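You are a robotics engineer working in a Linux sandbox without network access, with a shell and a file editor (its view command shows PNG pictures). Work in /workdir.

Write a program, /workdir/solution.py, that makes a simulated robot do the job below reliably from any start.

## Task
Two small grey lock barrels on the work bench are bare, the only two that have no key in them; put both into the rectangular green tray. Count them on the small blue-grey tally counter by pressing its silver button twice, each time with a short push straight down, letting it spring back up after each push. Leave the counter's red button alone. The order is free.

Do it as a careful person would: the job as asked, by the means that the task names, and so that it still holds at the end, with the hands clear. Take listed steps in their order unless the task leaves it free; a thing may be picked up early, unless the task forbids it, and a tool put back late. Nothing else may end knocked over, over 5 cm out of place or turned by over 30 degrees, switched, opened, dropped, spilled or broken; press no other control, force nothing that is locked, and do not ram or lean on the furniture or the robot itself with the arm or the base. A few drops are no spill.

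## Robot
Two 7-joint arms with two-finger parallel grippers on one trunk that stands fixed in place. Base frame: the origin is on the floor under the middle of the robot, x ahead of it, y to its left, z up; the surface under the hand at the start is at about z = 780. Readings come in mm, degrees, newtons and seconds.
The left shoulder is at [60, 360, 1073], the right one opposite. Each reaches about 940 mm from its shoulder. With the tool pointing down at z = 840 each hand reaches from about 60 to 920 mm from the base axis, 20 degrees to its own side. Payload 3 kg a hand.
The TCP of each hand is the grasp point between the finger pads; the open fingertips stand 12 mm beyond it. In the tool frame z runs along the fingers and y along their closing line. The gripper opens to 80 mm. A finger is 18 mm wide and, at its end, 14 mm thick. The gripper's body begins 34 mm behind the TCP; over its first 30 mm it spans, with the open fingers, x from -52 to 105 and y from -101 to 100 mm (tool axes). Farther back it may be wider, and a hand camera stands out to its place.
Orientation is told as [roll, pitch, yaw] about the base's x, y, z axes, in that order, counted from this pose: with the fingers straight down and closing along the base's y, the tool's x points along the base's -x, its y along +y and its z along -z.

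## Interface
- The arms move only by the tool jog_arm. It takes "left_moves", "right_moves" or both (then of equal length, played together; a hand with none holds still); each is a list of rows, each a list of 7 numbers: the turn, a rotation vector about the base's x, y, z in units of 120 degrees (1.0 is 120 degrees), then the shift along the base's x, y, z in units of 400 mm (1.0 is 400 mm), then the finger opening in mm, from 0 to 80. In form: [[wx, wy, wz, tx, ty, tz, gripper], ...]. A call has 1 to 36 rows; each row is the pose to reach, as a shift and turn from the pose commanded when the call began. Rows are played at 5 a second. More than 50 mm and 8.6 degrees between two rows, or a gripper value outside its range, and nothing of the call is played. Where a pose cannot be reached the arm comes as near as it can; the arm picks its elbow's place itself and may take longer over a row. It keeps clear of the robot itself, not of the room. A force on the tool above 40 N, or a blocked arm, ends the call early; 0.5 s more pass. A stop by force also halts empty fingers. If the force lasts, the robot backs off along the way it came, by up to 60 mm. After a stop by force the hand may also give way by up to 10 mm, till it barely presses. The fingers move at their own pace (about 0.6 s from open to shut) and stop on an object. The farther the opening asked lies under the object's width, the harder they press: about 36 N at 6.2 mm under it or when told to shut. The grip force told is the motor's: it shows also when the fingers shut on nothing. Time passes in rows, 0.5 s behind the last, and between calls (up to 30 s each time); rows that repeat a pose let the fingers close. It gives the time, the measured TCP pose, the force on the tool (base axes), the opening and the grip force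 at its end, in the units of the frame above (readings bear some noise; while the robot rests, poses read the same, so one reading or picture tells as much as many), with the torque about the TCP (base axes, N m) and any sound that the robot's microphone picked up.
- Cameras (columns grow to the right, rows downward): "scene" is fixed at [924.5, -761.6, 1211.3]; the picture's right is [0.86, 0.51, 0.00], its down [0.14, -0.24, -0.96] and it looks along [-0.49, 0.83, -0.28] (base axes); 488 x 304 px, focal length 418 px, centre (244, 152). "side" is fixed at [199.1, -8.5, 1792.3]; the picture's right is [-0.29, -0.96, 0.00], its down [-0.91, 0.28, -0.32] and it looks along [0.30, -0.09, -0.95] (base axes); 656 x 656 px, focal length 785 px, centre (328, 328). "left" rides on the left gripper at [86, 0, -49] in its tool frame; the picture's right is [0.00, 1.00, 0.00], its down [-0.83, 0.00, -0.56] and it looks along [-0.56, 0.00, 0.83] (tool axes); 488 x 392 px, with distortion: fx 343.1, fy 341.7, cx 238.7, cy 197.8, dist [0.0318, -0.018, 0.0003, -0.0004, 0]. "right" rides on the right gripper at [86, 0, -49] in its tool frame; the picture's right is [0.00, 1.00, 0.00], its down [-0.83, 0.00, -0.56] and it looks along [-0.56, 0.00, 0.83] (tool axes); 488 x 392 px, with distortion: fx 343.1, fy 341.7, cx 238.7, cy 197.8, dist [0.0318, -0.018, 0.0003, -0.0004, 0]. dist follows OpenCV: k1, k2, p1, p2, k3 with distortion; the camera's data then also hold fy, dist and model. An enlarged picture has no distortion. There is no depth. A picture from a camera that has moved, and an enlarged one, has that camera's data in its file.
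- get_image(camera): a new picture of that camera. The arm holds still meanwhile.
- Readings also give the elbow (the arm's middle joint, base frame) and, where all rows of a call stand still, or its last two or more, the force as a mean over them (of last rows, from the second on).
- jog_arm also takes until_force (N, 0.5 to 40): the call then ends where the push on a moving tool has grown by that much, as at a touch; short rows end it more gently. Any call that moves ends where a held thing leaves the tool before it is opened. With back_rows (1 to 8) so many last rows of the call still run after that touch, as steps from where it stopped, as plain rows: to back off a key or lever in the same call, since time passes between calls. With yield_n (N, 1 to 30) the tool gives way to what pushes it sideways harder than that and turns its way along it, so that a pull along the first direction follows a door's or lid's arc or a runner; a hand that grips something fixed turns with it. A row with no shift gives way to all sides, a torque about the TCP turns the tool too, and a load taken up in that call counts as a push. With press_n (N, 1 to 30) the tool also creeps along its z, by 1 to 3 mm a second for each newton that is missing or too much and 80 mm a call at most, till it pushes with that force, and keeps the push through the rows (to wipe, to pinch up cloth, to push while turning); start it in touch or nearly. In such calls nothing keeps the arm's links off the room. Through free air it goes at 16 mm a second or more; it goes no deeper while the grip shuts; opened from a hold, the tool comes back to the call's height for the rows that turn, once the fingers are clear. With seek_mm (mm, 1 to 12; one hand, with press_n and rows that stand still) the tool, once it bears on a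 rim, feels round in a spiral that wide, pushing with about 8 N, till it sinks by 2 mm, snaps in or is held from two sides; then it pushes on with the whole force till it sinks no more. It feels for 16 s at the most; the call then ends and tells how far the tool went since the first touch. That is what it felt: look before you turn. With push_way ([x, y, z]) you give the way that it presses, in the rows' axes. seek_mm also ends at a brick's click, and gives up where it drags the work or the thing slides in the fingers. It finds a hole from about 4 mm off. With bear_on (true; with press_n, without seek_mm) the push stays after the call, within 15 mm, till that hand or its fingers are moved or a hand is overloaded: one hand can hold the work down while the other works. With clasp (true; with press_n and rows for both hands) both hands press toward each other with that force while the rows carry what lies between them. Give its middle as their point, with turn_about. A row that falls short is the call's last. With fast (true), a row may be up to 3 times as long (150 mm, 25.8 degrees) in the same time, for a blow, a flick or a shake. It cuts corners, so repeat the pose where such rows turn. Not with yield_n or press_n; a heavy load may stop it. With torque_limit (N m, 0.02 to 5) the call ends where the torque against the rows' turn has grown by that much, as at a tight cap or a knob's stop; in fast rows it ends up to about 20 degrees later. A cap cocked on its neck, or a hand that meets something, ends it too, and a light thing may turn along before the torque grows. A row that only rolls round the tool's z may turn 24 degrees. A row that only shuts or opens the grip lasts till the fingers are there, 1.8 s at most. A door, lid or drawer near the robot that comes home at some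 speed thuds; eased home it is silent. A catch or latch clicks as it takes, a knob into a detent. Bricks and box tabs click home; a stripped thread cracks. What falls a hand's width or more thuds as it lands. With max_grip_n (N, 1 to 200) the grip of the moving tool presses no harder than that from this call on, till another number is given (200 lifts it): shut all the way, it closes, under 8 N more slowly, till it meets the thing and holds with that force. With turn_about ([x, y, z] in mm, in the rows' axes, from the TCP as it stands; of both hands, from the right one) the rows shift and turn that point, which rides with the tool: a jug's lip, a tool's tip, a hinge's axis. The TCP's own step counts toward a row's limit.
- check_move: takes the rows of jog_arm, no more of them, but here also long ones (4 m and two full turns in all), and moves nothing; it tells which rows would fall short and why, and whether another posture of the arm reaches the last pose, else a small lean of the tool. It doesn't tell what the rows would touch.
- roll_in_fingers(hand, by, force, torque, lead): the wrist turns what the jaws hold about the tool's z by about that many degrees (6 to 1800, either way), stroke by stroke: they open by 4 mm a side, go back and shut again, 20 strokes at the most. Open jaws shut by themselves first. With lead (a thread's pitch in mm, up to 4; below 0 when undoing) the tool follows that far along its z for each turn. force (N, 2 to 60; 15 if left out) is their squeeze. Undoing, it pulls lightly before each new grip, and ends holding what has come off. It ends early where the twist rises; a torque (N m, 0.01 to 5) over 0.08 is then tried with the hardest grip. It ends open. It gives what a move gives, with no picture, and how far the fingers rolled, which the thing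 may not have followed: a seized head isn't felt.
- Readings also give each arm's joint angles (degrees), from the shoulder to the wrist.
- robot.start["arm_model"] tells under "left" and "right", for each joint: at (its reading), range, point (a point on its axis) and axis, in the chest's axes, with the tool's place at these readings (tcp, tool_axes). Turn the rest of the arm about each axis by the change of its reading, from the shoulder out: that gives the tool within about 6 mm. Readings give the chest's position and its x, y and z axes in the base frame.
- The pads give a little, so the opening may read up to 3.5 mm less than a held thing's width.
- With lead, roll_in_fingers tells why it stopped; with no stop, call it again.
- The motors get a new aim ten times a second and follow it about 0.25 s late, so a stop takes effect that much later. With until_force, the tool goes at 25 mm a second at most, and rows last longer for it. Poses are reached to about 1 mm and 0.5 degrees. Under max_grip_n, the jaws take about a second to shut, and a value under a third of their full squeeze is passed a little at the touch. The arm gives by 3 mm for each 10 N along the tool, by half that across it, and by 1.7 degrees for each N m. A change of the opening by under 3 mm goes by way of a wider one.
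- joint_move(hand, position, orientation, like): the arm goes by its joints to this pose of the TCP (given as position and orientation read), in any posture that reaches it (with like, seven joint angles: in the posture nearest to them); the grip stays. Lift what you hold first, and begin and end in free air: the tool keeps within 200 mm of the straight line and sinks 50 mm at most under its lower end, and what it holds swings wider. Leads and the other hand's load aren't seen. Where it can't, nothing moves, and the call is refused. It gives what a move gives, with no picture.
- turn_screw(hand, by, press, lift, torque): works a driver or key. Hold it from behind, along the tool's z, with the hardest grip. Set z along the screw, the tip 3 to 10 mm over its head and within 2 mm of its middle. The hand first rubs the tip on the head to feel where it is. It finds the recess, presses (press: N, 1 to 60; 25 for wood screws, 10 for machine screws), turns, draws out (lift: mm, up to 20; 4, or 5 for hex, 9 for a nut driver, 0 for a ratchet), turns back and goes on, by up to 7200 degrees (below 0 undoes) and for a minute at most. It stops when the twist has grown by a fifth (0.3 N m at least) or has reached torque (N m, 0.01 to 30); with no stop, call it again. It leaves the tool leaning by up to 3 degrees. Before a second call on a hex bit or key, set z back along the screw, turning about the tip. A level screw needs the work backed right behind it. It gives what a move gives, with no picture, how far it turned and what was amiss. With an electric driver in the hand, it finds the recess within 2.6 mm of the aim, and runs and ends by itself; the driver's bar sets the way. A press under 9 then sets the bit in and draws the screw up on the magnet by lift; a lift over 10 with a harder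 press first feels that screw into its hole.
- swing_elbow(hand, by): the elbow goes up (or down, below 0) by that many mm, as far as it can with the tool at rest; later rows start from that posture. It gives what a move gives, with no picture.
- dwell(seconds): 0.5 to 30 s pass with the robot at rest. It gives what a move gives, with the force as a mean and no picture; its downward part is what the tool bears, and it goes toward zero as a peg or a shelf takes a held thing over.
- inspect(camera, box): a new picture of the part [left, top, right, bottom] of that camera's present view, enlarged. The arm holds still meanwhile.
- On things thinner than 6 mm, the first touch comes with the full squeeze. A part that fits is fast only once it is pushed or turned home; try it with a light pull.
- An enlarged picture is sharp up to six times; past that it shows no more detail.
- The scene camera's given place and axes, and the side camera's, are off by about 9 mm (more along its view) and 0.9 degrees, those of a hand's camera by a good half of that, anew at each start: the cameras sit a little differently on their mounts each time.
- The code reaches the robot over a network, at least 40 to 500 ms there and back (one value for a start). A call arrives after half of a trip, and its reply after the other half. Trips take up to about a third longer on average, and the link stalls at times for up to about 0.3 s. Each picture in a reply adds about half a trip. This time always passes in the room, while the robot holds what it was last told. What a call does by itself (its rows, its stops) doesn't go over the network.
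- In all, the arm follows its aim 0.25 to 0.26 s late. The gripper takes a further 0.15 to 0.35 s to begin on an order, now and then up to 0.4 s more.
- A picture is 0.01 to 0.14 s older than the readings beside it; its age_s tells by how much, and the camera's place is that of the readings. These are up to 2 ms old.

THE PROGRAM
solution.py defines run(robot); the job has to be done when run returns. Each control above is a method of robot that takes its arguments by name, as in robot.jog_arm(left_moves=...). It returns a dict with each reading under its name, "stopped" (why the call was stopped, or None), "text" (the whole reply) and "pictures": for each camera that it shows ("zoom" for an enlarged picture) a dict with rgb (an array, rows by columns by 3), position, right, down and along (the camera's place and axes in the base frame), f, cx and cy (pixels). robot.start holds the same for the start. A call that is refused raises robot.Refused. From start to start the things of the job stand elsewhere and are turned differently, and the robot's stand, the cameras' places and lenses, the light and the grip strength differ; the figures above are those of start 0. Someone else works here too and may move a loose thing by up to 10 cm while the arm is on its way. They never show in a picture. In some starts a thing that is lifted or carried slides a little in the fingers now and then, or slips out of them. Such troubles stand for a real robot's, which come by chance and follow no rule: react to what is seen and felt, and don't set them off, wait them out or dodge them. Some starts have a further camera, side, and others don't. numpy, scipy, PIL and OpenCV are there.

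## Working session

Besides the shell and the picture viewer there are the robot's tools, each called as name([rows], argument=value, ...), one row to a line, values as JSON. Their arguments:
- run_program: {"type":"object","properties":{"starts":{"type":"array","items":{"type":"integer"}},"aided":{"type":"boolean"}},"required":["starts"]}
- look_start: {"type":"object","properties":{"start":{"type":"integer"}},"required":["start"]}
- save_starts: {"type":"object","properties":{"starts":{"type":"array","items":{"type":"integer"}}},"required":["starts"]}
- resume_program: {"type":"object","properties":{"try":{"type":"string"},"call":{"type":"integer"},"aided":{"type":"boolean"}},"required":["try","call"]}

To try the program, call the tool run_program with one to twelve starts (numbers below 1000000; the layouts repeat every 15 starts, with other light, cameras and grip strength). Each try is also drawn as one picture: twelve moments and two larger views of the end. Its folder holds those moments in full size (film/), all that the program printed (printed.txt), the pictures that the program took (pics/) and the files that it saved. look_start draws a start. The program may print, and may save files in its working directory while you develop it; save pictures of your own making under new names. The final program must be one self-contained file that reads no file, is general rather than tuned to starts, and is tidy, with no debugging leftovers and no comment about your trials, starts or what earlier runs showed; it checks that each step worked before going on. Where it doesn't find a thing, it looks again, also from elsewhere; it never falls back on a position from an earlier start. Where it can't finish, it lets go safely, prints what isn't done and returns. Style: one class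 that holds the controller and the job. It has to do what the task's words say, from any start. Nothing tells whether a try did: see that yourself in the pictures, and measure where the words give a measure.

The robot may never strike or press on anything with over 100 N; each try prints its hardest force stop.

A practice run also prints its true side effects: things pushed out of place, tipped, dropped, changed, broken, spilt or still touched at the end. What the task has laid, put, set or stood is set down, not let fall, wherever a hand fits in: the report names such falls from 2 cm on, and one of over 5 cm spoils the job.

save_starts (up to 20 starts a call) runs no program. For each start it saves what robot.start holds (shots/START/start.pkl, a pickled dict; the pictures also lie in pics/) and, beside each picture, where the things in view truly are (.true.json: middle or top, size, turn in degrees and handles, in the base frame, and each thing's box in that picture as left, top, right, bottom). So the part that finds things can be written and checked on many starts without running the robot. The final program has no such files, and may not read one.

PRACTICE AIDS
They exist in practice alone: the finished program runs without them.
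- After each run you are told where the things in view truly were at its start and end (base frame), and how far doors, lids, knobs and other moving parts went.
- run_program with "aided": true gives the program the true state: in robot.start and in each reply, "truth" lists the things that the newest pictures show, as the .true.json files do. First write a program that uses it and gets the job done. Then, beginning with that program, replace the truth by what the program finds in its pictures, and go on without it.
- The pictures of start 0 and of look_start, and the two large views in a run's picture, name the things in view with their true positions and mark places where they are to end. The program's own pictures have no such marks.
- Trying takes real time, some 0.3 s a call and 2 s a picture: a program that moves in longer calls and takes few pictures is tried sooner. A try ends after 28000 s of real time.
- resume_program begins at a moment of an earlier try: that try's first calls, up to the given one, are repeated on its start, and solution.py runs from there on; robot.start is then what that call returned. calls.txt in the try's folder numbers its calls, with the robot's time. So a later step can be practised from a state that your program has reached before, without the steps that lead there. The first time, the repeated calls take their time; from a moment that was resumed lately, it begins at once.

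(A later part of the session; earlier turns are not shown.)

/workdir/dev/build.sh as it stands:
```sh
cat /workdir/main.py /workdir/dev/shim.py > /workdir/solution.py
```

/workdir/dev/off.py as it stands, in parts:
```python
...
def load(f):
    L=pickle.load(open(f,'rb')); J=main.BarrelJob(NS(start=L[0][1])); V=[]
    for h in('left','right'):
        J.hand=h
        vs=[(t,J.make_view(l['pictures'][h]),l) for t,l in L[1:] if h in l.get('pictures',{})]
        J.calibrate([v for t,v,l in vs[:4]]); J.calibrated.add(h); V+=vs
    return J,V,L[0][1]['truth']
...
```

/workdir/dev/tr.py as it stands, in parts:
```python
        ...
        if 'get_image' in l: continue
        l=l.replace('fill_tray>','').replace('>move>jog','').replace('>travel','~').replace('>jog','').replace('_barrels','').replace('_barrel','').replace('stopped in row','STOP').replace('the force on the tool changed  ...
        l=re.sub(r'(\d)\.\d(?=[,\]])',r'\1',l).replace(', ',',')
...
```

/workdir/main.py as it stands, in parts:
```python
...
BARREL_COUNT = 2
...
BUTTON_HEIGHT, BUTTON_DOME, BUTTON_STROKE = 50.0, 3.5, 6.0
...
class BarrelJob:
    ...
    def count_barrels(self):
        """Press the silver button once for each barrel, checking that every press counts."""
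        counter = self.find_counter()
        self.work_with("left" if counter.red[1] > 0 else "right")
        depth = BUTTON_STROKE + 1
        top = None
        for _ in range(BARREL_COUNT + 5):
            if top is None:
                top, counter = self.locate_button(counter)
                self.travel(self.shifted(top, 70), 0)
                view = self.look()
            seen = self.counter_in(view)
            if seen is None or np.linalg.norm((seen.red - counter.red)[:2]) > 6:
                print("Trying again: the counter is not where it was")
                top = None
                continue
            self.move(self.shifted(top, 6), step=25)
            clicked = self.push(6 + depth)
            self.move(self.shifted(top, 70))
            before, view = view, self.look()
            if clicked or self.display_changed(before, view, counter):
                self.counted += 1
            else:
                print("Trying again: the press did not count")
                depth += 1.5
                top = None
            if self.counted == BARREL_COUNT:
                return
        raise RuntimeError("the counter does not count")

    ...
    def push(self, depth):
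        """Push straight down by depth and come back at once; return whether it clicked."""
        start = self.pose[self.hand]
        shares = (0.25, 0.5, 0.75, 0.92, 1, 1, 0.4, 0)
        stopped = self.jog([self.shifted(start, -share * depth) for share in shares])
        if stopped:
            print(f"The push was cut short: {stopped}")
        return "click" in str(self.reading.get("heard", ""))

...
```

run_program(starts=[1,2,3,4,7,8,9,11,12,14], aided=true)

```text
start 1: the program ran to its end; ended at 245 s after 115 calls; force stops 0; side effects: none; picture: runs/013_start1/film.png
truly, at the start (base frame, mm): lock barrel middle [784.0, 83.0, 786.0], turned -150.0 degrees; parts tray middle [369.0, -77.0, 797.0], turned 116.0 degrees; lock barrel middle [529.0, -7.0, 786.0], turned 87.0 degrees; count key middle [504.0, -293.0, 830.0], slid to -0.0 (shut 0.0, open 6.0); zero key middle [504.0, -264.0, 830.0], slid to -0.0 (shut 0.0, open 6.0); lock set middle [597.0, -252.0, 786.0], turned -95.0 degrees; lock set middle [597.0, -353.0, 786.0], turned 95.0 degrees; lock set middle [737.0, 270.0, 795.0], turned 104.0 degrees; lock set middle [645.0, -36.0, 789.0], turned 150.0 degrees; key pair middle [779.0, 261.0, 795.0], turned 119.0 degrees; key pair middle [745.0, 294.0, 808.0], turned 15.0 degrees; lock set middle [777.0, -72.0, 831.0], turned -107.0 degrees; desk lamp middle [365.0, -550.0, 1008.0], turned 145.0 degrees; key pair middle [792.0, 287.0, 803.0], turned 154.0 degrees; lock set middle [768.0, -51.0, 804.0], turned 179.0 degrees; lock set middle [779.0, -67.0, 818.0], turned 143.0 degrees
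truly, at the end (base frame, mm): lock barrel middle [308.0, -54.0, 790.0], turned -65.0 degrees; parts tray middle [323.0, -33.0, 797.0], turned 116.0 degrees; lock barrel middle [348.0, -48.0, 790.0], turned 25.0 degrees; count key middle [504.0, -293.0, 830.0], slid to -0.0 (shut 0.0, open 6.0); zero key middle [504.0, -264.0, 830.0], slid to -0.0 (shut 0.0, open 6.0); lock set middle [645.0, -36.0, 789.0], turned 150.0 degrees; key pair middle [694.0, -98.0, 809.0], turned 79.0 degrees; lock set middle [597.0, -252.0, 786.0], turned -95.0 degrees; lock set middle [700.0, -151.0, 812.0], turned -51.0 degrees; lock set middle [687.0, -136.0, 794.0], turned -80.0 degrees; lock set middle [704.0, -78.0, 799.0], turned 4.0 degrees; key pair middle [724.0, -93.0, 803.0], turned 29.0 degrees; lock set middle [703.0, -186.0, 804.0], turned -3.0 degrees; key pair middle [694.0, -211.0, 793.0], turned -53.0 degrees; key pair middle [707.0, -154.0, 786.0], turned -71.0 degrees; lock set middle [713.0, -81.0, 788.0], turned 97.0 degrees
truly, parts that move: count key slides from 0 (shut) to 6 (open) mm: -0 at the start, -0 to -0 on the way, -0 at the end; zero key slides from 0 (shut) to 6 (open) mm: -0 at the start, -0 to -0 on the way, -0 at the end
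0 TEST FAULT reloc_0_11
30 Trying again: TEST relocated to [ 453.  -59.  793.    0.   -4. -170.]
52 Trying again: the tray did not look as it should from close by
115 Done: 2 of 2 barrels in the tray, 2 of 2 counted.

start 2: the program ran to its end; ended at 203 s after 107 calls; force stops 0; side effects: none; picture: runs/013_start2/film.png
truly, at the start (base frame, mm): lock barrel middle [784.0, 83.0, 786.0], turned -150.0 degrees; parts tray middle [337.0, -191.0, 797.0], turned -93.0 degrees; lock barrel middle [529.0, -7.0, 786.0], turned 87.0 degrees; count key middle [504.0, -293.0, 830.0], slid to -0.0 (shut 0.0, open 6.0); zero key middle [504.0, -264.0, 830.0], slid to -0.0 (shut 0.0, open 6.0); desk lamp middle [365.0, -551.0, 1008.0], turned 145.0 degrees; lock set middle [645.0, -36.0, 789.0], turned 150.0 degrees; lock set middle [777.0, -72.0, 831.0], turned -107.0 degrees; lock set middle [704.0, -78.0, 799.0], turned 4.0 degrees; lock set middle [779.0, -67.0, 818.0], turned 143.0 degrees; lock set middle [768.0, -51.0, 804.0], turned 179.0 degrees; key pair middle [724.0, -94.0, 803.0], turned 29.0 degrees; key pair middle [694.0, -98.0, 809.0], turned 79.0 degrees; lock set middle [597.0, -353.0, 786.0], turned 95.0 degrees; key pair middle [728.0, -48.0, 792.0], turned -164.0 degrees; lock set middle [597.0, -252.0, 786.0], turned -95.0 degrees
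truly, at the end (base frame, mm): lock barrel middle [317.0, -199.0, 790.0], turned -92.0 degrees; parts tray middle [337.0, -191.0, 797.0], turned -93.0 degrees; lock barrel middle [350.0, -215.0, 790.0], turned 176.0 degrees; count key middle [504.0, -293.0, 830.0], slid to -0.0 (shut 0.0, open 6.0); zero key middle [504.0, -264.0, 830.0], slid to -0.0 (shut 0.0, open 6.0); lock set middle [645.0, -36.0, 789.0], turned 150.0 degrees; key pair middle [694.0, -98.0, 809.0], turned 79.0 degrees; lock set middle [597.0, -252.0, 786.0], turned -95.0 degrees; lock set middle [700.0, -151.0, 812.0], turned -51.0 degrees; lock set middle [687.0, -136.0, 794.0], turned -80.0 degrees; lock set middle [704.0, -78.0, 799.0], turned 4.0 degrees; key pair middle [724.0, -94.0, 803.0], turned 29.0 degrees; lock set middle [703.0, -187.0, 804.0], turned -3.0 degrees; key pair middle [694.0, -212.0, 793.0], turned -53.0 degrees; key pair middle [707.0, -154.0, 786.0], turned -71.0 degrees; lock set middle [713.0, -82.0, 788.0], turned 97.0 degrees
truly, parts that move: count key slides from 0 (shut) to 6 (open) mm: -0 at the start, -0 to -0 on the way, -0 at the end; zero key slides from 0 (shut) to 6 (open) mm: -0 at the start, -0 to -0 on the way, -0 at the end
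0 TEST FAULT reloc_1_12
54 Trying again: TEST relocated to [728.  70. 793.   0.   0. -73.]
107 Done: 2 of 2 barrels in the tray, 2 of 2 counted.

start 3: the program ran to its end; ended at 224 s after 107 calls; force stops 0; side effects: none; picture: runs/013_start3/film.png
truly, at the start (base frame, mm): lock barrel middle [784.0, 83.0, 786.0], turned -150.0 degrees; parts tray middle [418.0, -57.0, 797.0], turned 116.0 degrees; lock barrel middle [529.0, -7.0, 786.0], turned 87.0 degrees; count key middle [504.0, -293.0, 830.0], slid to -0.0 (shut 0.0, open 6.0); zero key middle [504.0, -264.0, 830.0], slid to -0.0 (shut 0.0, open 6.0); desk lamp middle [365.0, -551.0, 1008.0], turned 145.0 degrees; lock set middle [597.0, -252.0, 786.0], turned -95.0 degrees; lock set middle [645.0, -36.0, 789.0], turned 150.0 degrees; lock set middle [597.0, -353.0, 786.0], turned 95.0 degrees; lock set middle [704.0, -78.0, 799.0], turned 4.0 degrees; key pair middle [694.0, -98.0, 809.0], turned 79.0 degrees; key pair middle [728.0, -48.0, 792.0], turned -164.0 degrees; key pair middle [724.0, -94.0, 803.0], turned 29.0 degrees; lock set middle [768.0, -51.0, 804.0], turned 179.0 degrees; lock set middle [777.0, -72.0, 831.0], turned -107.0 degrees; lock set middle [713.0, -82.0, 788.0], turned 97.0 degrees
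truly, at the end (base frame, mm): lock barrel middle [402.0, -64.0, 790.0], turned -62.0 degrees; parts tray middle [419.0, -58.0, 797.0], turned 117.0 degrees; lock barrel middle [444.0, -72.0, 790.0], turned 26.0 degrees; count key middle [504.0, -293.0, 830.0], slid to -0.0 (shut 0.0, open 6.0); zero key middle [504.0, -264.0, 830.0], slid to -0.0 (shut 0.0, open 6.0); lock set middle [645.0, -36.0, 789.0], turned 150.0 degrees; key pair middle [694.0, -98.0, 809.0], turned 79.0 degrees; lock set middle [597.0, -252.0, 786.0], turned -95.0 degrees; lock set middle [700.0, -151.0, 812.0], turned -51.0 degrees; lock set middle [687.0, -136.0, 794.0], turned -80.0 degrees; lock set middle [704.0, -78.0, 799.0], turned 4.0 degrees; key pair middle [724.0, -94.0, 803.0], turned 29.0 degrees; lock set middle [703.0, -187.0, 804.0], turned -3.0 degrees; key pair middle [694.0, -212.0, 793.0], turned -53.0 degrees; key pair middle [707.0, -154.0, 786.0], turned -71.0 degrees; lock set middle [713.0, -82.0, 788.0], turned 97.0 degrees
truly, parts that move: count key slides from 0 (shut) to 6 (open) mm: -0 at the start, -0 to -0 on the way, -0 at the end; zero key slides from 0 (shut) to 6 (open) mm: -0 at the start, -0 to -0 on the way, -0 at the end
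0 TEST FAULT reloc_0_13
30 Trying again: TEST relocated to [ 513.  -69.  793.    0.   -4. -166.]
107 Done: 2 of 2 barrels in the tray, 2 of 2 counted.

start 4: the program ran to its end; ended at 222 s after 113 calls; force stops 0; side effects: none; picture: runs/013_start4/film.png
truly, at the start (base frame, mm): lock barrel middle [834.0, 33.0, 786.0], turned -150.0 degrees; parts tray middle [438.0, -240.0, 797.0], turned -33.0 degrees; lock barrel middle [579.0, -57.0, 786.0], turned 87.0 degrees; count key middle [554.0, -343.0, 830.0], slid to -0.0 (shut 0.0, open 6.0); zero key middle [554.0, -314.0, 830.0], slid to -0.0 (shut 0.0, open 6.0); desk lamp middle [415.0, -601.0, 1008.0], turned 145.0 degrees; lock set middle [647.0, -302.0, 786.0], turned -95.0 degrees; lock set middle [647.0, -403.0, 786.0], turned 95.0 degrees; lock set middle [695.0, -86.0, 789.0], turned 150.0 degrees
truly, at the end (base frame, mm): lock barrel middle [439.0, -257.0, 790.0], turned 147.0 degrees; parts tray middle [438.0, -240.0, 797.0], turned -33.0 degrees; lock barrel middle [468.0, -238.0, 790.0], turned 56.0 degrees; count key middle [554.0, -343.0, 830.0], slid to -0.0 (shut 0.0, open 6.0); zero key middle [554.0, -314.0, 830.0], slid to -0.0 (shut 0.0, open 6.0); lock set middle [695.0, -86.0, 789.0], turned 150.0 degrees; key pair middle [744.0, -148.0, 809.0], turned 79.0 degrees; lock set middle [647.0, -302.0, 786.0], turned -95.0 degrees; lock set middle [750.0, -201.0, 812.0], turned -51.0 degrees; lock set middle [737.0, -186.0, 794.0], turned -80.0 degrees; lock set middle [754.0, -128.0, 799.0], turned 4.0 degrees; key pair middle [774.0, -144.0, 803.0], turned 29.0 degrees
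truly, parts that move: count key slides from 0 (shut) to 6 (open) mm: -0 at the start, -0 to -0 on the way, -0 at the end; zero key slides from 0 (shut) to 6 (open) mm: -0 at the start, -0 to -0 on the way, -0 at the end; test lock turns from 0 (shut) to 90 (open) degrees: 0 at the start, 0 to 0 on the way, 0 at the end
0 TEST FAULT reloc_1_14
54 Trying again: TEST relocated to [809. -20. 795.   0. -20. -62.]
113 Done: 2 of 2 barrels in the tray, 2 of 2 counted.

start 7: the program ran to its end; ended at 240 s after 113 calls; force stops 0; side effects: none; picture: runs/013_start7/film.png
truly, at the start (base frame, mm): lock barrel middle [784.0, 33.0, 786.0], turned -150.0 degrees; parts tray middle [348.0, -86.0, 797.0], turned 105.0 degrees; lock barrel middle [529.0, -57.0, 786.0], turned 87.0 degrees; count key middle [504.0, -343.0, 830.0], slid to -0.0 (shut 0.0, open 6.0); zero key middle [504.0, -314.0, 830.0], slid to -0.0 (shut 0.0, open 6.0); desk lamp middle [365.0, -601.0, 1008.0], turned 145.0 degrees; lock set middle [597.0, -302.0, 786.0], turned -95.0 degrees; lock set middle [597.0, -403.0, 786.0], turned 95.0 degrees; lock set middle [645.0, -86.0, 789.0], turned 150.0 degrees
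truly, at the end (base frame, mm): lock barrel middle [339.0, -67.0, 790.0], turned 108.0 degrees; parts tray middle [348.0, -87.0, 797.0], turned 105.0 degrees; lock barrel middle [371.0, -106.0, 790.0], turned 14.0 degrees; count key middle [504.0, -343.0, 830.0], slid to -0.0 (shut 0.0, open 6.0); zero key middle [504.0, -314.0, 830.0], slid to -0.0 (shut 0.0, open 6.0); lock set middle [645.0, -86.0, 789.0], turned 150.0 degrees; key pair middle [694.0, -148.0, 809.0], turned 79.0 degrees; lock set middle [700.0, -201.0, 812.0], turned -51.0 degrees; lock set middle [704.0, -128.0, 799.0], turned 4.0 degrees; lock set middle [687.0, -186.0, 794.0], turned -80.0 degrees; key pair middle [724.0, -144.0, 803.0], turned 29.0 degrees; lock set middle [597.0, -302.0, 786.0], turned -95.0 degrees; lock set middle [713.0, -132.0, 788.0], turned 97.0 degrees; lock set middle [703.0, -237.0, 804.0], turned -3.0 degrees; key pair middle [707.0, -204.0, 786.0], turned -71.0 degrees; key pair middle [728.0, -98.0, 792.0], turned -164.0 degrees
truly, parts that move: count key slides from 0 (shut) to 6 (open) mm: -0 at the start, -0 to -0 on the way, -0 at the end; zero key slides from 0 (shut) to 6 (open) mm: -0 at the start, -0 to -0 on the way, -0 at the end
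0 TEST FAULT near_1_3
53 TEST dropped at [402. -79. 839.  -0.   0.   3.]
53 Trying again: the barrel has slipped out of the fingers
113 Done: 2 of 2 barrels in the tray, 2 of 2 counted.

start 8: the program ran to its end; ended at 162 s after 90 calls; force stops 0; side effects: none; picture: runs/013_start8/film.png
truly, at the start (base frame, mm): lock barrel middle [784.0, 83.0, 786.0], turned -150.0 degrees; parts tray middle [457.0, -150.0, 797.0], turned 51.0 degrees; lock barrel middle [529.0, -7.0, 786.0], turned 87.0 degrees; count key middle [504.0, -293.0, 830.0], slid to -0.0 (shut 0.0, open 6.0); zero key middle [504.0, -264.0, 830.0], slid to -0.0 (shut 0.0, open 6.0); lock set middle [597.0, -252.0, 786.0], turned -95.0 degrees; lock set middle [597.0, -353.0, 786.0], turned 95.0 degrees; desk lamp middle [365.0, -551.0, 1008.0], turned 145.0 degrees; lock set middle [645.0, -36.0, 789.0], turned 150.0 degrees; key pair middle [708.0, -316.0, 801.0], turned -11.0 degrees; lock set middle [704.0, -78.0, 799.0], turned 4.0 degrees; lock set middle [700.0, -151.0, 812.0], turned -51.0 degrees; key pair middle [694.0, -98.0, 809.0], turned 79.0 degrees; key pair middle [694.0, -212.0, 793.0], turned -53.0 degrees; lock set middle [703.0, -187.0, 804.0], turned -3.0 degrees; lock set middle [719.0, -250.0, 802.0], turned 28.0 degrees
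truly, at the end (base frame, mm): lock barrel middle [464.0, -171.0, 790.0], turned -133.0 degrees; parts tray middle [457.0, -150.0, 797.0], turned 51.0 degrees; lock barrel middle [482.0, -114.0, 800.0], turned 152.0 degrees; count key middle [504.0, -293.0, 830.0], slid to -0.0 (shut 0.0, open 6.0); zero key middle [504.0, -264.0, 830.0], slid to -0.0 (shut 0.0, open 6.0); lock set middle [645.0, -36.0, 789.0], turned 150.0 degrees; key pair middle [694.0, -98.0, 809.0], turned 79.0 degrees; lock set middle [597.0, -252.0, 786.0], turned -95.0 degrees; lock set middle [700.0, -151.0, 812.0], turned -51.0 degrees; lock set middle [687.0, -136.0, 794.0], turned -80.0 degrees; lock set middle [704.0, -78.0, 799.0], turned 4.0 degrees; key pair middle [724.0, -94.0, 803.0], turned 29.0 degrees; lock set middle [703.0, -187.0, 804.0], turned -3.0 degrees; key pair middle [694.0, -212.0, 793.0], turned -53.0 degrees; key pair middle [707.0, -154.0, 786.0], turned -71.0 degrees; lock set middle [713.0, -82.0, 788.0], turned 97.0 degrees
truly, parts that move: count key slides from 0 (shut) to 6 (open) mm: -0 at the start, -0 to -0 on the way, -0 at the end; zero key slides from 0 (shut) to 6 (open) mm: -0 at the start, -0 to -0 on the way, -0 at the end
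0 TEST FAULT near_0_2
28 TEST dropped at [492. -93. 840.  -0.   0. -66.]
28 Trying again: the barrel has slipped out of the fingers
90 Done: 2 of 2 barrels in the tray, 2 of 2 counted.

start 9: the program ran to its end; ended at 217 s after 106 calls; force stops 0; side effects: none; picture: runs/013_start9/film.png
truly, at the start (base frame, mm): lock barrel middle [784.0, 33.0, 786.0], turned -150.0 degrees; parts tray middle [430.0, -184.0, 797.0], turned 70.0 degrees; lock barrel middle [529.0, -57.0, 786.0], turned 87.0 degrees; count key middle [504.0, -343.0, 830.0], slid to -0.0 (shut 0.0, open 6.0); zero key middle [504.0, -314.0, 830.0], slid to -0.0 (shut 0.0, open 6.0); lock set middle [645.0, -86.0, 789.0], turned 150.0 degrees; lock set middle [704.0, -128.0, 799.0], turned 4.0 degrees; key pair middle [694.0, -148.0, 809.0], turned 79.0 degrees; key pair middle [728.0, -98.0, 792.0], turned -164.0 degrees; key pair middle [724.0, -144.0, 803.0], turned 29.0 degrees; lock set middle [768.0, -101.0, 804.0], turned 179.0 degrees; lock set middle [713.0, -132.0, 788.0], turned 97.0 degrees; lock set middle [777.0, -122.0, 831.0], turned -107.0 degrees; lock set middle [597.0, -302.0, 786.0], turned -95.0 degrees; lock set middle [779.0, -117.0, 818.0], turned 143.0 degrees; lock set middle [687.0, -186.0, 794.0], turned -80.0 degrees
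truly, at the end (base frame, mm): lock barrel middle [408.0, -184.0, 790.0], turned -110.0 degrees; parts tray middle [430.0, -184.0, 797.0], turned 70.0 degrees; lock barrel middle [437.0, -211.0, 790.0], turned 73.0 degrees; count key middle [504.0, -343.0, 830.0], slid to -0.0 (shut 0.0, open 6.0); zero key middle [504.0, -314.0, 830.0], slid to -0.0 (shut 0.0, open 6.0); lock set middle [645.0, -86.0, 789.0], turned 150.0 degrees; key pair middle [694.0, -148.0, 809.0], turned 79.0 degrees; lock set middle [700.0, -201.0, 812.0], turned -51.0 degrees; lock set middle [704.0, -128.0, 799.0], turned 4.0 degrees; lock set middle [687.0, -186.0, 794.0], turned -80.0 degrees; key pair middle [724.0, -144.0, 803.0], turned 29.0 degrees; lock set middle [597.0, -302.0, 786.0], turned -95.0 degrees; lock set middle [713.0, -132.0, 788.0], turned 97.0 degrees; lock set middle [703.0, -237.0, 804.0], turned -3.0 degrees; key pair middle [707.0, -204.0, 786.0], turned -71.0 degrees; key pair middle [694.0, -262.0, 793.0], turned -53.0 degrees
truly, parts that move: count key slides from 0 (shut) to 6 (open) mm: -0 at the start, -0 to -0 on the way, -0 at the end; zero key slides from 0 (shut) to 6 (open) mm: -0 at the start, -0 to -0 on the way, -0 at the end
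0 TEST FAULT near_0_10
28 TEST dropped at [ 492. -119.  840.    0.    0.  -63.]
28 Trying again: the barrel has slipped out of the fingers
106 Done: 2 of 2 barrels in the tray, 2 of 2 counted.

start 11: the program ran to its end; ended at 212 s after 109 calls; force stops 0; side effects: none; picture: runs/013_start11/film.png
truly, at the start (base frame, mm): lock barrel middle [784.0, 33.0, 786.0], turned -150.0 degrees; parts tray middle [381.0, -177.0, 797.0], turned -47.0 degrees; lock barrel middle [529.0, -57.0, 786.0], turned 87.0 degrees; count key middle [504.0, -343.0, 830.0], slid to -0.0 (shut 0.0, open 6.0); grease pump middle [607.0, 750.0, 976.0], slid to -0.0 (shut 0.0, open 22.0); sample key middle [560.0, 440.0, 855.0], turned 90.0 degrees; test lock middle [560.0, 446.0, 832.0], turned to 0.0 degrees (shut 0.0, open 90.0); key middle [538.0, 602.0, 807.0], turned 92.0 degrees; zero key middle [504.0, -314.0, 830.0], slid to -0.0 (shut 0.0, open 6.0); spare key middle [533.0, 608.0, 809.0], turned to -8.0 degrees (shut -14.0, open 150.0); parts tray middle [565.0, 575.0, 797.0], turned 178.0 degrees; key middle [598.0, 595.0, 792.0], turned 52.0 degrees; spare key middle [599.0, 608.0, 798.0], turned to 0.6 degrees (shut -40.0, open 150.0); jar lid middle [715.0, 590.0, 859.0], turned 70.0 degrees; desk lamp middle [365.0, -600.0, 1008.0], turned 145.0 degrees; lock set middle [597.0, -302.0, 786.0], turned -95.0 degrees
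truly, at the end (base frame, mm): lock barrel middle [372.0, -198.0, 790.0], turned 133.0 degrees; parts tray middle [381.0, -177.0, 797.0], turned -47.0 degrees; lock barrel middle [409.0, -183.0, 790.0], turned 42.0 degrees; count key middle [504.0, -343.0, 830.0], slid to -0.0 (shut 0.0, open 6.0); zero key middle [504.0, -314.0, 830.0], slid to -0.0 (shut 0.0, open 6.0); lock set middle [645.0, -86.0, 789.0], turned 150.0 degrees; key pair middle [694.0, -148.0, 809.0], turned 79.0 degrees; lock set middle [700.0, -201.0, 812.0], turned -51.0 degrees; lock set middle [704.0, -128.0, 799.0], turned 4.0 degrees; lock set middle [687.0, -186.0, 794.0], turned -80.0 degrees; key pair middle [724.0, -143.0, 803.0], turned 29.0 degrees; lock set middle [597.0, -302.0, 786.0], turned -95.0 degrees; lock set middle [713.0, -131.0, 788.0], turned 97.0 degrees; lock set middle [703.0, -236.0, 804.0], turned -3.0 degrees; key pair middle [707.0, -204.0, 786.0], turned -71.0 degrees; key pair middle [694.0, -261.0, 793.0], turned -53.0 degrees
truly, parts that move: count key slides from 0 (shut) to 6 (open) mm: -0 at the start, -0 to -0 on the way, -0 at the end; grease pump slides from 0 (shut) to 22 (open) mm: -0 at the start, -0 to -0 on the way, -0 at the end; test lock turns from 0 (shut) to 90 (open) degrees: 0 at the start, 0 to 0 on the way, 0 at the end; zero key slides from 0 (shut) to 6 (open) mm: -0 at the start, -0 to -0 on the way, -0 at the end; spare key turns from -14 (shut) to 150 (open) degrees: -8 at the start, -8 to -8 on the way, -8 at the end; spare key turns from -40 (shut) to 150 (open) degrees: 0.6 at the start, 0.6 to 0.6 on the way, 0.6 at the end
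0 TEST FAULT reloc_0_4
30 Trying again: TEST relocated to [ 579.  -37.  793.    0.    0. -100.]
109 Done: 2 of 2 barrels in the tray, 2 of 2 counted.

start 12: the program ran to its end; ended at 209 s after 107 calls; force stops 0; side effects: none; picture: runs/013_start12/film.png
truly, at the start (base frame, mm): lock barrel middle [784.0, 83.0, 786.0], turned -150.0 degrees; parts tray middle [440.0, -187.0, 797.0], turned 17.0 degrees; lock barrel middle [529.0, -7.0, 786.0], turned 87.0 degrees; count key middle [504.0, -293.0, 830.0], slid to -0.0 (shut 0.0, open 6.0); sample key middle [560.0, 490.0, 855.0], turned 90.0 degrees; test lock middle [560.0, 496.0, 832.0], turned to 0.0 degrees (shut 0.0, open 90.0); grease pump middle [607.0, 800.0, 976.0], slid to -0.0 (shut 0.0, open 22.0); key middle [538.0, 652.0, 807.0], turned 91.0 degrees; spare key middle [533.0, 658.0, 809.0], turned to -8.0 degrees (shut -14.0, open 150.0); zero key middle [504.0, -264.0, 830.0], slid to -0.0 (shut 0.0, open 6.0); parts tray middle [565.0, 625.0, 797.0], turned 178.0 degrees; key middle [598.0, 645.0, 792.0], turned 52.0 degrees; spare key middle [599.0, 658.0, 798.0], turned to 0.6 degrees (shut -40.0, open 150.0); lock set middle [597.0, -353.0, 786.0], turned 95.0 degrees; jar lid middle [715.0, 640.0, 859.0], turned 70.0 degrees; desk lamp middle [365.0, -551.0, 1008.0], turned 145.0 degrees
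truly, at the end (base frame, mm): lock barrel middle [424.0, -171.0, 790.0], turned -165.0 degrees; parts tray middle [440.0, -187.0, 797.0], turned 17.0 degrees; lock barrel middle [419.0, -206.0, 790.0], turned 105.0 degrees; count key middle [504.0, -293.0, 830.0], slid to -0.0 (shut 0.0, open 6.0); zero key middle [504.0, -264.0, 830.0], slid to -0.0 (shut 0.0, open 6.0); lock set middle [645.0, -36.0, 789.0], turned 150.0 degrees; key pair middle [694.0, -98.0, 809.0], turned 79.0 degrees; lock set middle [597.0, -252.0, 786.0], turned -95.0 degrees; lock set middle [700.0, -151.0, 812.0], turned -51.0 degrees; lock set middle [687.0, -136.0, 794.0], turned -80.0 degrees; lock set middle [704.0, -78.0, 799.0], turned 4.0 degrees; key pair middle [724.0, -94.0, 803.0], turned 29.0 degrees; lock set middle [703.0, -187.0, 804.0], turned -3.0 degrees; key pair middle [694.0, -212.0, 793.0], turned -53.0 degrees; key pair middle [707.0, -154.0, 786.0], turned -71.0 degrees; lock set middle [713.0, -82.0, 788.0], turned 97.0 degrees
truly, parts that move: count key slides from 0 (shut) to 6 (open) mm: -0 at the start, -0 to -0 on the way, -0 at the end; test lock turns from 0 (shut) to 90 (open) degrees: 0 at the start, 0 to 0 on the way, 0 at the end; grease pump slides from 0 (shut) to 22 (open) mm: -0 at the start, -0 to -0 on the way, -0 at the end; spare key turns from -14 (shut) to 150 (open) degrees: -8 at the start, -8 to -8 on the way, -8 at the end; zero key slides from 0 (shut) to 6 (open) mm: -0 at the start, -0 to -0 on the way, -0 at the end; spare key turns from -40 (shut) to 150 (open) degrees: 0.6 at the start, 0.6 to 0.6 on the way, 0.6 at the end; spare key turns from -30 (shut) to 150 (open) degrees: -0 at the start, -0 to -0 on the way, -0 at the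 end
0 TEST FAULT reloc_0_15
30 Trying again: TEST relocated to [574. -33. 795.   0.  -8.  -8.]
107 Done: 2 of 2 barrels in the tray, 2 of 2 counted.

start 14: the program ran to its end; ended at 206 s after 107 calls; force stops 0; side effects: none; picture: runs/013_start14/film.png
truly, at the start (base frame, mm): lock barrel middle [784.0, 83.0, 786.0], turned -150.0 degrees; parts tray middle [364.0, -216.0, 797.0], turned 7.0 degrees; lock barrel middle [529.0, -7.0, 786.0], turned 87.0 degrees; count key middle [504.0, -293.0, 830.0], slid to -0.0 (shut 0.0, open 6.0); sample key middle [560.0, 490.0, 855.0], turned 90.0 degrees; zero key middle [504.0, -264.0, 830.0], slid to -0.0 (shut 0.0, open 6.0); test lock middle [560.0, 496.0, 832.0], turned to 0.0 degrees (shut 0.0, open 90.0); grease pump middle [607.0, 800.0, 976.0], slid to -0.0 (shut 0.0, open 22.0); lock set middle [597.0, -353.0, 786.0], turned 95.0 degrees; key middle [538.0, 652.0, 807.0], turned 91.0 degrees; spare key middle [533.0, 658.0, 809.0], turned to -8.0 degrees (shut -14.0, open 150.0); lock set middle [597.0, -252.0, 786.0], turned -95.0 degrees; key pair middle [708.0, -316.0, 801.0], turned -11.0 degrees; parts tray middle [565.0, 625.0, 797.0], turned 178.0 degrees; key middle [598.0, 645.0, 792.0], turned 52.0 degrees; key pair middle [730.0, -323.0, 801.0], turned 82.0 degrees
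truly, at the end (base frame, mm): lock barrel middle [382.0, -197.0, 790.0], turned 96.0 degrees; parts tray middle [364.0, -216.0, 797.0], turned 7.0 degrees; lock barrel middle [342.0, -234.0, 790.0], turned 95.0 degrees; count key middle [504.0, -293.0, 830.0], slid to -0.0 (shut 0.0, open 6.0); zero key middle [504.0, -264.0, 830.0], slid to -0.0 (shut 0.0, open 6.0); lock set middle [645.0, -36.0, 789.0], turned 150.0 degrees; key pair middle [694.0, -98.0, 809.0], turned 79.0 degrees; lock set middle [597.0, -252.0, 786.0], turned -95.0 degrees; lock set middle [700.0, -151.0, 812.0], turned -51.0 degrees; lock set middle [687.0, -136.0, 794.0], turned -80.0 degrees; lock set middle [704.0, -78.0, 799.0], turned 4.0 degrees; key pair middle [724.0, -94.0, 803.0], turned 29.0 degrees; lock set middle [703.0, -187.0, 804.0], turned -3.0 degrees; key pair middle [694.0, -212.0, 793.0], turned -53.0 degrees; key pair middle [707.0, -154.0, 786.0], turned -71.0 degrees; lock set middle [713.0, -82.0, 788.0], turned 97.0 degrees
truly, parts that move: count key slides from 0 (shut) to 6 (open) mm: -0 at the start, -0 to -0 on the way, -0 at the end; zero key slides from 0 (shut) to 6 (open) mm: -0 at the start, -0 to -0 on the way, -0 at the end; test lock turns from 0 (shut) to 90 (open) degrees: 0 at the start, 0 to 0 on the way, 0 at the end; grease pump slides from 0 (shut) to 22 (open) mm: -0 at the start, -0 to -0 on the way, -0 at the end; spare key turns from -14 (shut) to 150 (open) degrees: -8 at the start, -8 to -8 on the way, -8 at the end; spare key turns from -14 (shut) to 150 (open) degrees: -8 at the start, -8 to -8 on the way, -8 at the end; spare key turns from -40 (shut) to 150 (open) degrees: 0.6 at the start, 0.6 to 0.6 on the way, 0.6 at the end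; spare key turns from -30 (shut) to 150 (open) degrees: -0 at the start, -0 to -0 on the way, -0 at the end
0 TEST FAULT reloc_1_16
54 Trying again: TEST relocated to [748. 119. 794.   0.   0. -94.]
107 Done: 2 of 2 barrels in the tray, 2 of 2 counted.
```

```bash
cd /workdir && python dev/sum.py 013 | cut -c1-220; grep -E "^(4[4-9]|5[0-2]) " runs/013_start1/trace.txt | cut -c1-150 | sed 's/fill_tray>//'
```

```text
013_start1: Gl(-4,-88)z794w13 [38 tray moved [-46.  44.   0.]] Gl(4,12)z793w12 Pz798w12 Gl(0,-61)z794w32 Pz798w32 <click> <click>
013_start2: Gl(-4,-89)z794w13 Pz799w13 Gl(0,-57)z793w32 Gl(0,-76)z793w32 Pz797w32 <click> <click>
013_start3: Gl(-4,-89)z794w13 Gl(0,15)z793w13 Pz798w13 Gl(0,-61)z792w32 Pz796w32
013_start4: Gl(-8,-90)z794w13 Pz800w13 Gl(-20,-59)z796w32 Gl(-20,-63)z796w32 Pz803w32 <click> <click>
013_start7: Gl(-4,-88)z794w12 Pz798w12 Gl(0,-62)z793w32 Gl(-4,-26)z793w12 Pz797w12 <click> <click>
013_start8: Gl(0,-93)z793w13 Gl(0,-58)z793w33 Pz797w33 <click> <click>
013_start9: Gl(0,-92)z793w13 Gl(-0,-96)z793w12 Pz797w12 Gl(0,-62)z793w32 Pz799w32 <click> <click>
013_start11: Gl(0,-76)z794w12 Gl(-4,-96)z794w12 Pz799w12 Gl(0,-62)z793w32 Pz797w32 <click> <click>
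013_start12: Gl(-8,-88)z794w13 Gl(-8,-9)z794w13 Pz800w13 Gl(-0,-57)z793w33 Pz797w33 <click> <click>
013_start14: Gl(-4,-88)z793w13 Pz798w13 Gl(0,-62)z793w32 Gl(0,1)z794w13 Pz797w13 <click> <click>
44 t100.9 place_barrel>carry>carry>move>jog l n5 [453.9, -58.7, 839.9] [0.2, 3.9, 12.4] F[-0.7, 0.0, -0.5] w12.4 q7=62.6  
45 t102.5 place_barrel>carry>carry>move>jog l n4 [423.4, -74.6, 839.9] [0.0, 2.2, 19.2] F[-0.1, -0.3, 0.0] w12.4 q7=73.7  
46 t104.1 place_barrel>carry>carry>move>jog l n4 [393.7, -90.6, 840.4] [-0.1, 0.1, 25.8] F[-0.2, 0.3, -0.2] w12.4 q7=85.6  
47 place_barrel>look get_image {'camera': 'left'}
48 t106.5 place_barrel>find_tray>search>look_at>look_from>travel>move>jog l n5 [393.0, -89.7, 905.2] [-0.1, 0.2, 25.8] F[0.6, 0.0, -0.6] w12.4 q7=83.3
49 t110.3 place_barrel>find_tray>search>look_at>look_from>travel>move>jog l n15 [372.2, -78.3, 986.9] [0.3, 10.2, -32.4] F[-0.4, 0.1, -0.2] w12.4 q7=2
50 place_barrel>find_tray>search>look_at>look_from>look get_image {'camera': 'left'}
51 t112.8 place_barrel>find_tray>look_at>look_from>travel>move>jog l n6 [298.2, -22.4, 1025.4] [0.0, 5.2, -24.8] F[-0.6, -0.4, 0.0] w12.4 q7
52 place_barrel>find_tray>look_at>look_from>look get_image {'camera': 'left'}
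```

View /workdir/dev/a.png

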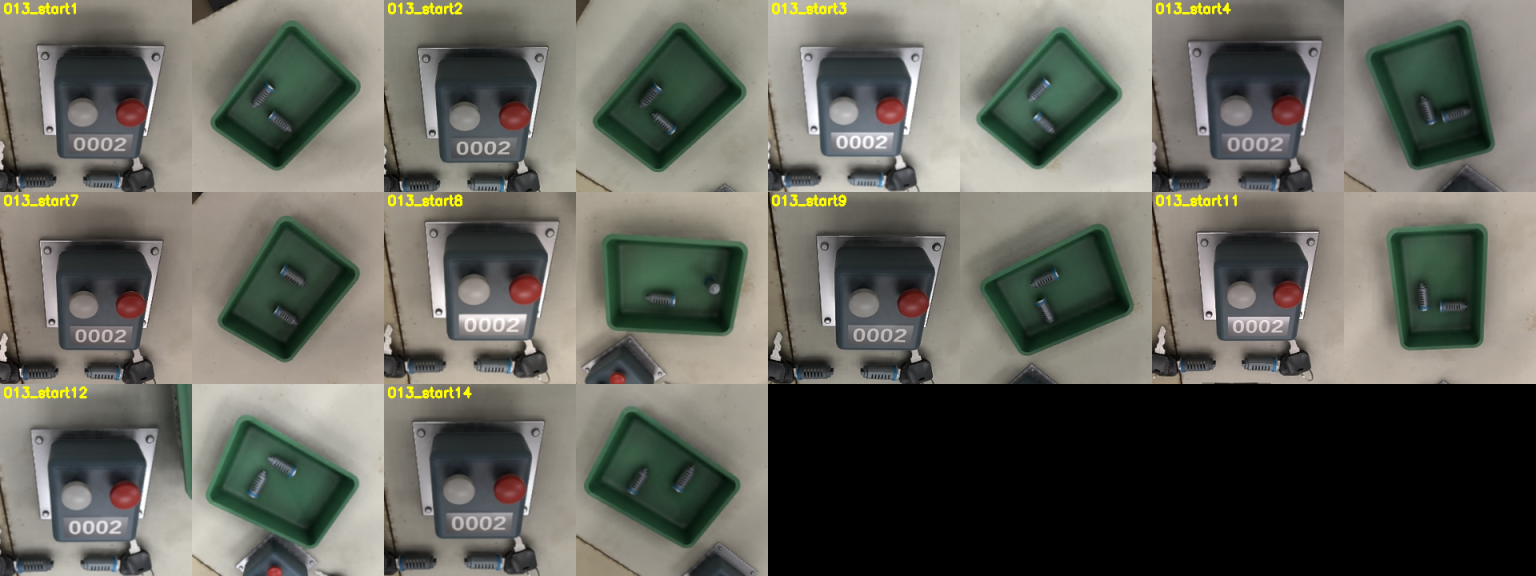

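```bash
cd /workdir && python - <<'EOF'
import pickle,glob,numpy as np
rows=[]
for d in sorted(glob.glob('runs/0*/log.pkl')):
    if d[5:8]<'007': continue
    L=pickle.load(open(d,'rb'))
    for i,(t,k,l) in enumerate(L):
        if 'push' in t:
            dz=min(r[5] for r in k['right_moves'])*400
            z=L[i-1][2]['right_position'][2]
            rows.append((round(z+dz,1),d[5:-8],'click' in str(l.get('heard')),round(dz,1),l['stopped']))
rows.sort(reverse=True)
print(len(rows)); print(*rows[:16],sep='\n'); print(np.percentile([r[0] for r in rows if r[3]==-13],[0,5,25,50,75,95,100])); print(*rows[-6:],sep='\n')
print([t for t in L[0][2].get('truth',[]) if 'count key' in t['name']])
EOF
```

```text
118
(845.7, '011_start11', False, -7.0, None)
(842.0, '008_start5', True, -13.0, None)
(841.8, '010_start606', True, -13.0, None)
(841.8, '008_start3', False, -13.0, None)
(841.7, '008_start3', True, -13.0, None)
(841.6, '010_start505', True, -13.0, None)
(841.5, '011_start5', True, -13.0, None)
(841.4, '013_start3', False, -13.0, None)
(841.4, '010_start606', True, -13.0, None)
(841.3, '012_start9', True, -13.0, None)
(841.3, '012_start13', True, -13.0, None)
(841.2, '013_start2', True, -13.0, None)
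(841.2, '012_start3', True, -13.0, None)
(841.2, '012_start1', True, -13.0, None)
(841.1, '011_start3', True, -13.0, None)
(841.0, '010_start707', True, -13.0, None)
[837.   837.8  839.1  839.8  840.6  841.46 842.  ]
(837.1, '007_start0', True, -13.0, None)
(837.0, '013_start7', True, -13.0, None)
(835.8, '011_start10', True, -17.5, None)
(834.5, '011_start10', True, -19.0, None)
(833.6, '011_start10', True, -20.5, None)
(832.0, '011_start10', True, -22.0, None)
[{'name': 'count key', 'centre': [504.0, -343.0, 830.0], 'handles': [[504.0, -343.0, 834.0]], 'moves': 'slides', 'axis': [0.0, 0.0, -1.0], 'now': -0.0, 'shut_open': [0.0, 6.0]}]
```

```bash
cd /workdir && python - <<'EOF'
s=open('main.py').read()
def rep(old,new):
    global s
    assert s.count(old)==1,(s.count(old),old)
    s=s.replace(old,new)
rep("        depth = BUTTON_STROKE + 1\n","        depth = BUTTON_STROKE + 4  # the arm's give takes up what goes beyond the stroke\n")
rep("for _ in range(BARREL_COUNT + 5):","for _ in range(BARREL_COUNT + 4):")
rep("shares = (0.25, 0.5, 0.75, 0.92, 1, 1, 0.4, 0)","shares = (0.3, 0.6, 0.85, 1, 1, 0.35, 0)")
open('main.py','w').write(s)
EOF
cp main.py dev/v2.py; sh dev/build.sh; python -m pyflakes main.py 2>&1 | head; awk 'length>104{print FILENAME":"FNR": "length}' main.py
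```

```text
python3.13: No module named pyflakes
main.py:682: 105
```

run_program(starts=[3,7,606], aided=true)

```text
start 3: the program ran to its end; ended at 195 s after 94 calls; force stops 0; side effects: none; picture: runs/014_start3/film.png
truly, at the start (base frame, mm): lock barrel middle [784.0, 83.0, 786.0], turned -150.0 degrees; parts tray middle [418.0, -57.0, 797.0], turned 116.0 degrees; lock barrel middle [529.0, -7.0, 786.0], turned 87.0 degrees; count key middle [504.0, -293.0, 830.0], slid to -0.0 (shut 0.0, open 6.0); zero key middle [504.0, -264.0, 830.0], slid to -0.0 (shut 0.0, open 6.0); desk lamp middle [365.0, -551.0, 1008.0], turned 145.0 degrees; lock set middle [597.0, -252.0, 786.0], turned -95.0 degrees; lock set middle [645.0, -36.0, 789.0], turned 150.0 degrees; lock set middle [597.0, -353.0, 786.0], turned 95.0 degrees; lock set middle [704.0, -78.0, 799.0], turned 4.0 degrees; key pair middle [694.0, -98.0, 809.0], turned 79.0 degrees; key pair middle [728.0, -48.0, 792.0], turned -164.0 degrees; key pair middle [724.0, -94.0, 803.0], turned 29.0 degrees; lock set middle [768.0, -51.0, 804.0], turned 179.0 degrees; lock set middle [777.0, -72.0, 831.0], turned -107.0 degrees; lock set middle [713.0, -82.0, 788.0], turned 97.0 degrees
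truly, at the end (base frame, mm): lock barrel middle [403.0, -130.0, 790.0], turned -66.0 degrees; parts tray middle [418.0, -111.0, 797.0], turned 116.0 degrees; lock barrel middle [441.0, -127.0, 790.0], turned -155.0 degrees; count key middle [504.0, -293.0, 830.0], slid to -0.0 (shut 0.0, open 6.0); zero key middle [504.0, -264.0, 830.0], slid to -0.0 (shut 0.0, open 6.0); lock set middle [645.0, -36.0, 789.0], turned 150.0 degrees; key pair middle [694.0, -98.0, 809.0], turned 79.0 degrees; lock set middle [597.0, -252.0, 786.0], turned -95.0 degrees; lock set middle [700.0, -151.0, 812.0], turned -51.0 degrees; lock set middle [687.0, -136.0, 794.0], turned -80.0 degrees; lock set middle [704.0, -78.0, 799.0], turned 4.0 degrees; key pair middle [724.0, -94.0, 803.0], turned 29.0 degrees; lock set middle [703.0, -187.0, 804.0], turned -3.0 degrees; key pair middle [694.0, -212.0, 793.0], turned -53.0 degrees; key pair middle [707.0, -154.0, 786.0], turned -71.0 degrees; lock set middle [713.0, -82.0, 788.0], turned 97.0 degrees
truly, parts that move: count key slides from 0 (shut) to 6 (open) mm: -0 at the start, -0 to -0 on the way, -0 at the end; zero key slides from 0 (shut) to 6 (open) mm: -0 at the start, -0 to -0 on the way, -0 at the end
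31 Trying again: the tray did not look as it should from close by
94 Done: 2 of 2 barrels in the tray, 2 of 2 counted.

start 7: the program ran to its end; ended at 202 s after 94 calls; force stops 0; side effects: none; picture: runs/014_start7/film.png
truly, at the start (base frame, mm): lock barrel middle [784.0, 33.0, 786.0], turned -150.0 degrees; parts tray middle [348.0, -86.0, 797.0], turned 105.0 degrees; lock barrel middle [529.0, -57.0, 786.0], turned 87.0 degrees; count key middle [504.0, -343.0, 830.0], slid to -0.0 (shut 0.0, open 6.0); zero key middle [504.0, -314.0, 830.0], slid to -0.0 (shut 0.0, open 6.0); desk lamp middle [365.0, -601.0, 1008.0], turned 145.0 degrees; lock set middle [597.0, -302.0, 786.0], turned -95.0 degrees; lock set middle [597.0, -403.0, 786.0], turned 95.0 degrees; lock set middle [645.0, -86.0, 789.0], turned 150.0 degrees
truly, at the end (base frame, mm): lock barrel middle [334.0, -104.0, 790.0], turned -75.0 degrees; parts tray middle [348.0, -86.0, 797.0], turned 105.0 degrees; lock barrel middle [370.0, -105.0, 790.0], turned 14.0 degrees; count key middle [504.0, -343.0, 830.0], slid to -0.0 (shut 0.0, open 6.0); zero key middle [504.0, -314.0, 830.0], slid to -0.0 (shut 0.0, open 6.0); lock set middle [645.0, -86.0, 789.0], turned 150.0 degrees; key pair middle [694.0, -148.0, 809.0], turned 79.0 degrees; lock set middle [700.0, -201.0, 812.0], turned -51.0 degrees; lock set middle [704.0, -128.0, 799.0], turned 4.0 degrees; lock set middle [687.0, -186.0, 794.0], turned -80.0 degrees; key pair middle [724.0, -144.0, 803.0], turned 29.0 degrees; lock set middle [597.0, -302.0, 786.0], turned -95.0 degrees; lock set middle [713.0, -132.0, 788.0], turned 97.0 degrees; lock set middle [703.0, -237.0, 804.0], turned -3.0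 degrees; key pair middle [707.0, -204.0, 786.0], turned -71.0 degrees; key pair middle [728.0, -98.0, 792.0], turned -164.0 degrees
truly, parts that move: count key slides from 0 (shut) to 6 (open) mm: -0 at the start, -0 to -0 on the way, -0 at the end; zero key slides from 0 (shut) to 6 (open) mm: -0 at the start, -0 to -0 on the way, -0 at the end
94 Done: 2 of 2 barrels in the tray, 2 of 2 counted.

start 606: the program ran to its end; ended at 195 s after 96 calls; force stops 0; side effects: none; picture: runs/014_start606/film.png
truly, at the start (base frame, mm): lock barrel middle [784.0, 83.0, 786.0], turned -150.0 degrees; parts tray middle [412.0, -53.0, 797.0], turned -12.0 degrees; lock barrel middle [529.0, -7.0, 786.0], turned 87.0 degrees; count key middle [504.0, -293.0, 830.0], slid to -0.0 (shut 0.0, open 6.0); zero key middle [504.0, -264.0, 830.0], slid to -0.0 (shut 0.0, open 6.0); desk lamp middle [365.0, -551.0, 1008.0], turned 145.0 degrees; lock set middle [737.0, 270.0, 795.0], turned 104.0 degrees; key pair middle [745.0, 294.0, 808.0], turned 15.0 degrees; key pair middle [779.0, 261.0, 795.0], turned 119.0 degrees; key pair middle [792.0, 287.0, 803.0], turned 153.0 degrees; key pair middle [760.0, 279.0, 788.0], turned -30.0 degrees; lock set middle [799.0, 293.0, 803.0], turned -12.0 degrees; lock set middle [788.0, 342.0, 801.0], turned -16.0 degrees; key pair middle [767.0, 321.0, 795.0], turned 38.0 degrees; key pair middle [791.0, 294.0, 788.0], turned 138.0 degrees; key pair middle [729.0, 338.0, 788.0], turned -102.0 degrees
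truly, at the end (base frame, mm): lock barrel middle [429.0, 13.0, 790.0], turned 169.0 degrees; parts tray middle [425.0, 34.0, 797.0], turned -12.0 degrees; lock barrel middle [451.0, 46.0, 790.0], turned 78.0 degrees; count key middle [504.0, -293.0, 830.0], slid to -0.0 (shut 0.0, open 6.0); zero key middle [504.0, -264.0, 830.0], slid to -0.0 (shut 0.0, open 6.0); lock set middle [645.0, -36.0, 789.0], turned 150.0 degrees; key pair middle [694.0, -98.0, 809.0], turned 79.0 degrees; lock set middle [597.0, -252.0, 786.0], turned -95.0 degrees; lock set middle [700.0, -151.0, 812.0], turned -51.0 degrees; lock set middle [687.0, -136.0, 794.0], turned -80.0 degrees; lock set middle [704.0, -78.0, 799.0], turned 4.0 degrees; key pair middle [724.0, -94.0, 803.0], turned 29.0 degrees; lock set middle [703.0, -187.0, 804.0], turned -3.0 degrees; key pair middle [694.0, -212.0, 793.0], turned -53.0 degrees; key pair middle [707.0, -154.0, 786.0], turned -71.0 degrees; lock set middle [713.0, -82.0, 788.0], turned 97.0 degrees
truly, parts that move: count key slides from 0 (shut) to 6 (open) mm: -0 at the start, -0 to -0 on the way, -0 at the end; zero key slides from 0 (shut) to 6 (open) mm: -0 at the start, -0 to -0 on the way, -0 at the end
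33 Trying again: the tray did not look as it should from close by
96 Done: 2 of 2 barrels in the tray, 2 of 2 counted.
```

```bash
cd /workdir && python dev/sum.py 014 | cut -c1-220; grep -h -B1 "push" runs/014_*/trace.txt | cut -c1-150
```

```text
014_start3: [19 tray moved [  0. -54.   0.]] Gl(-4,-89)z793w13 Pz798w13 Gl(0,-58)z793w33 Pz797w33 <click> <click>
014_start7: Gl(-4,-90)z794w12 Pz799w12 Gl(0,-61)z793w32 Pz799w32 <click> <click>
014_start606: [19 tray moved [ 8. 59.  0.]] [20 tray moved [ 4. 28.  0.]] Gl(-4,-89)z794w13 Pz799w13 Gl(0,-62)z793w32 Pz797w32 <click> <click>
83 t175.4 count_barrels>move>jog r n7 [504.7, -292.3, 855.4] [-0.2, 0.1, -0.1] F[-0.6, 0.7, 0.3] w0.1 q7=11.2  
84 t177.7 count_barrels>push>jog r n7 [502.4, -292.9, 853.6] [-0.1, 0.0, -0.1] F[1.2, -1.0, -1.0] w0.1 q7=11.2  click
--
87 t182.2 count_barrels>move>jog r n7 [502.3, -292.6, 855.5] [-0.2, 0.1, -0.1] F[-0.4, 0.5, 0.8] w0.1 q7=11.1  
88 t184.4 count_barrels>push>jog r n7 [503.5, -294.9, 854.1] [-0.1, 0.0, -0.1] F[0.9, -0.1, -0.7] w0.1 q7=10.9  click
--
85 t176.0 count_barrels>move>jog r n7 [503.2, -296.2, 854.3] [0.0, 0.2, 0.0] F[0.4, -0.5, 0.8] w0.0 q7=10.4  
86 t178.2 count_barrels>push>jog r n7 [502.8, -296.2, 853.6] [0.0, 0.1, 0.0] F[-0.3, -0.4, -0.6] w0.0 q7=10.4  click
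--
89 t182.5 count_barrels>move>jog r n7 [503.2, -296.1, 854.1] [0.0, 0.1, 0.0] F[0.4, 0.2, -0.1] w0.0 q7=10.4  
90 t184.6 count_barrels>push>jog r n7 [503.1, -296.0, 853.7] [0.0, 0.2, 0.0] F[-0.5, 0.5, -0.1] w0.0 q7=10.4  click
--
83 t181.4 count_barrels>move>jog r n7 [502.4, -347.3, 853.3] [-0.2, 0.0, -0.3] F[0.7, -0.3, -0.2] w0.0 q7=3.9  
84 t183.6 count_barrels>push>jog r n7 [501.5, -347.9, 852.2] [-0.2, 0.0, -0.3] F[-0.4, -0.7, 0.1] w0.0 q7=3.9  click
--
87 t188.3 count_barrels>move>jog r n7 [501.3, -348.1, 851.4] [0.2, 0.0, 0.2] F[-0.5, 0.4, -0.3] w0.0 q7=2.3  
88 t190.6 count_barrels>push>jog r n7 [501.9, -349.1, 851.5] [0.2, 0.0, 0.2] F[-0.6, 0.2, 0.2] w0.0 q7=2.2  click
```

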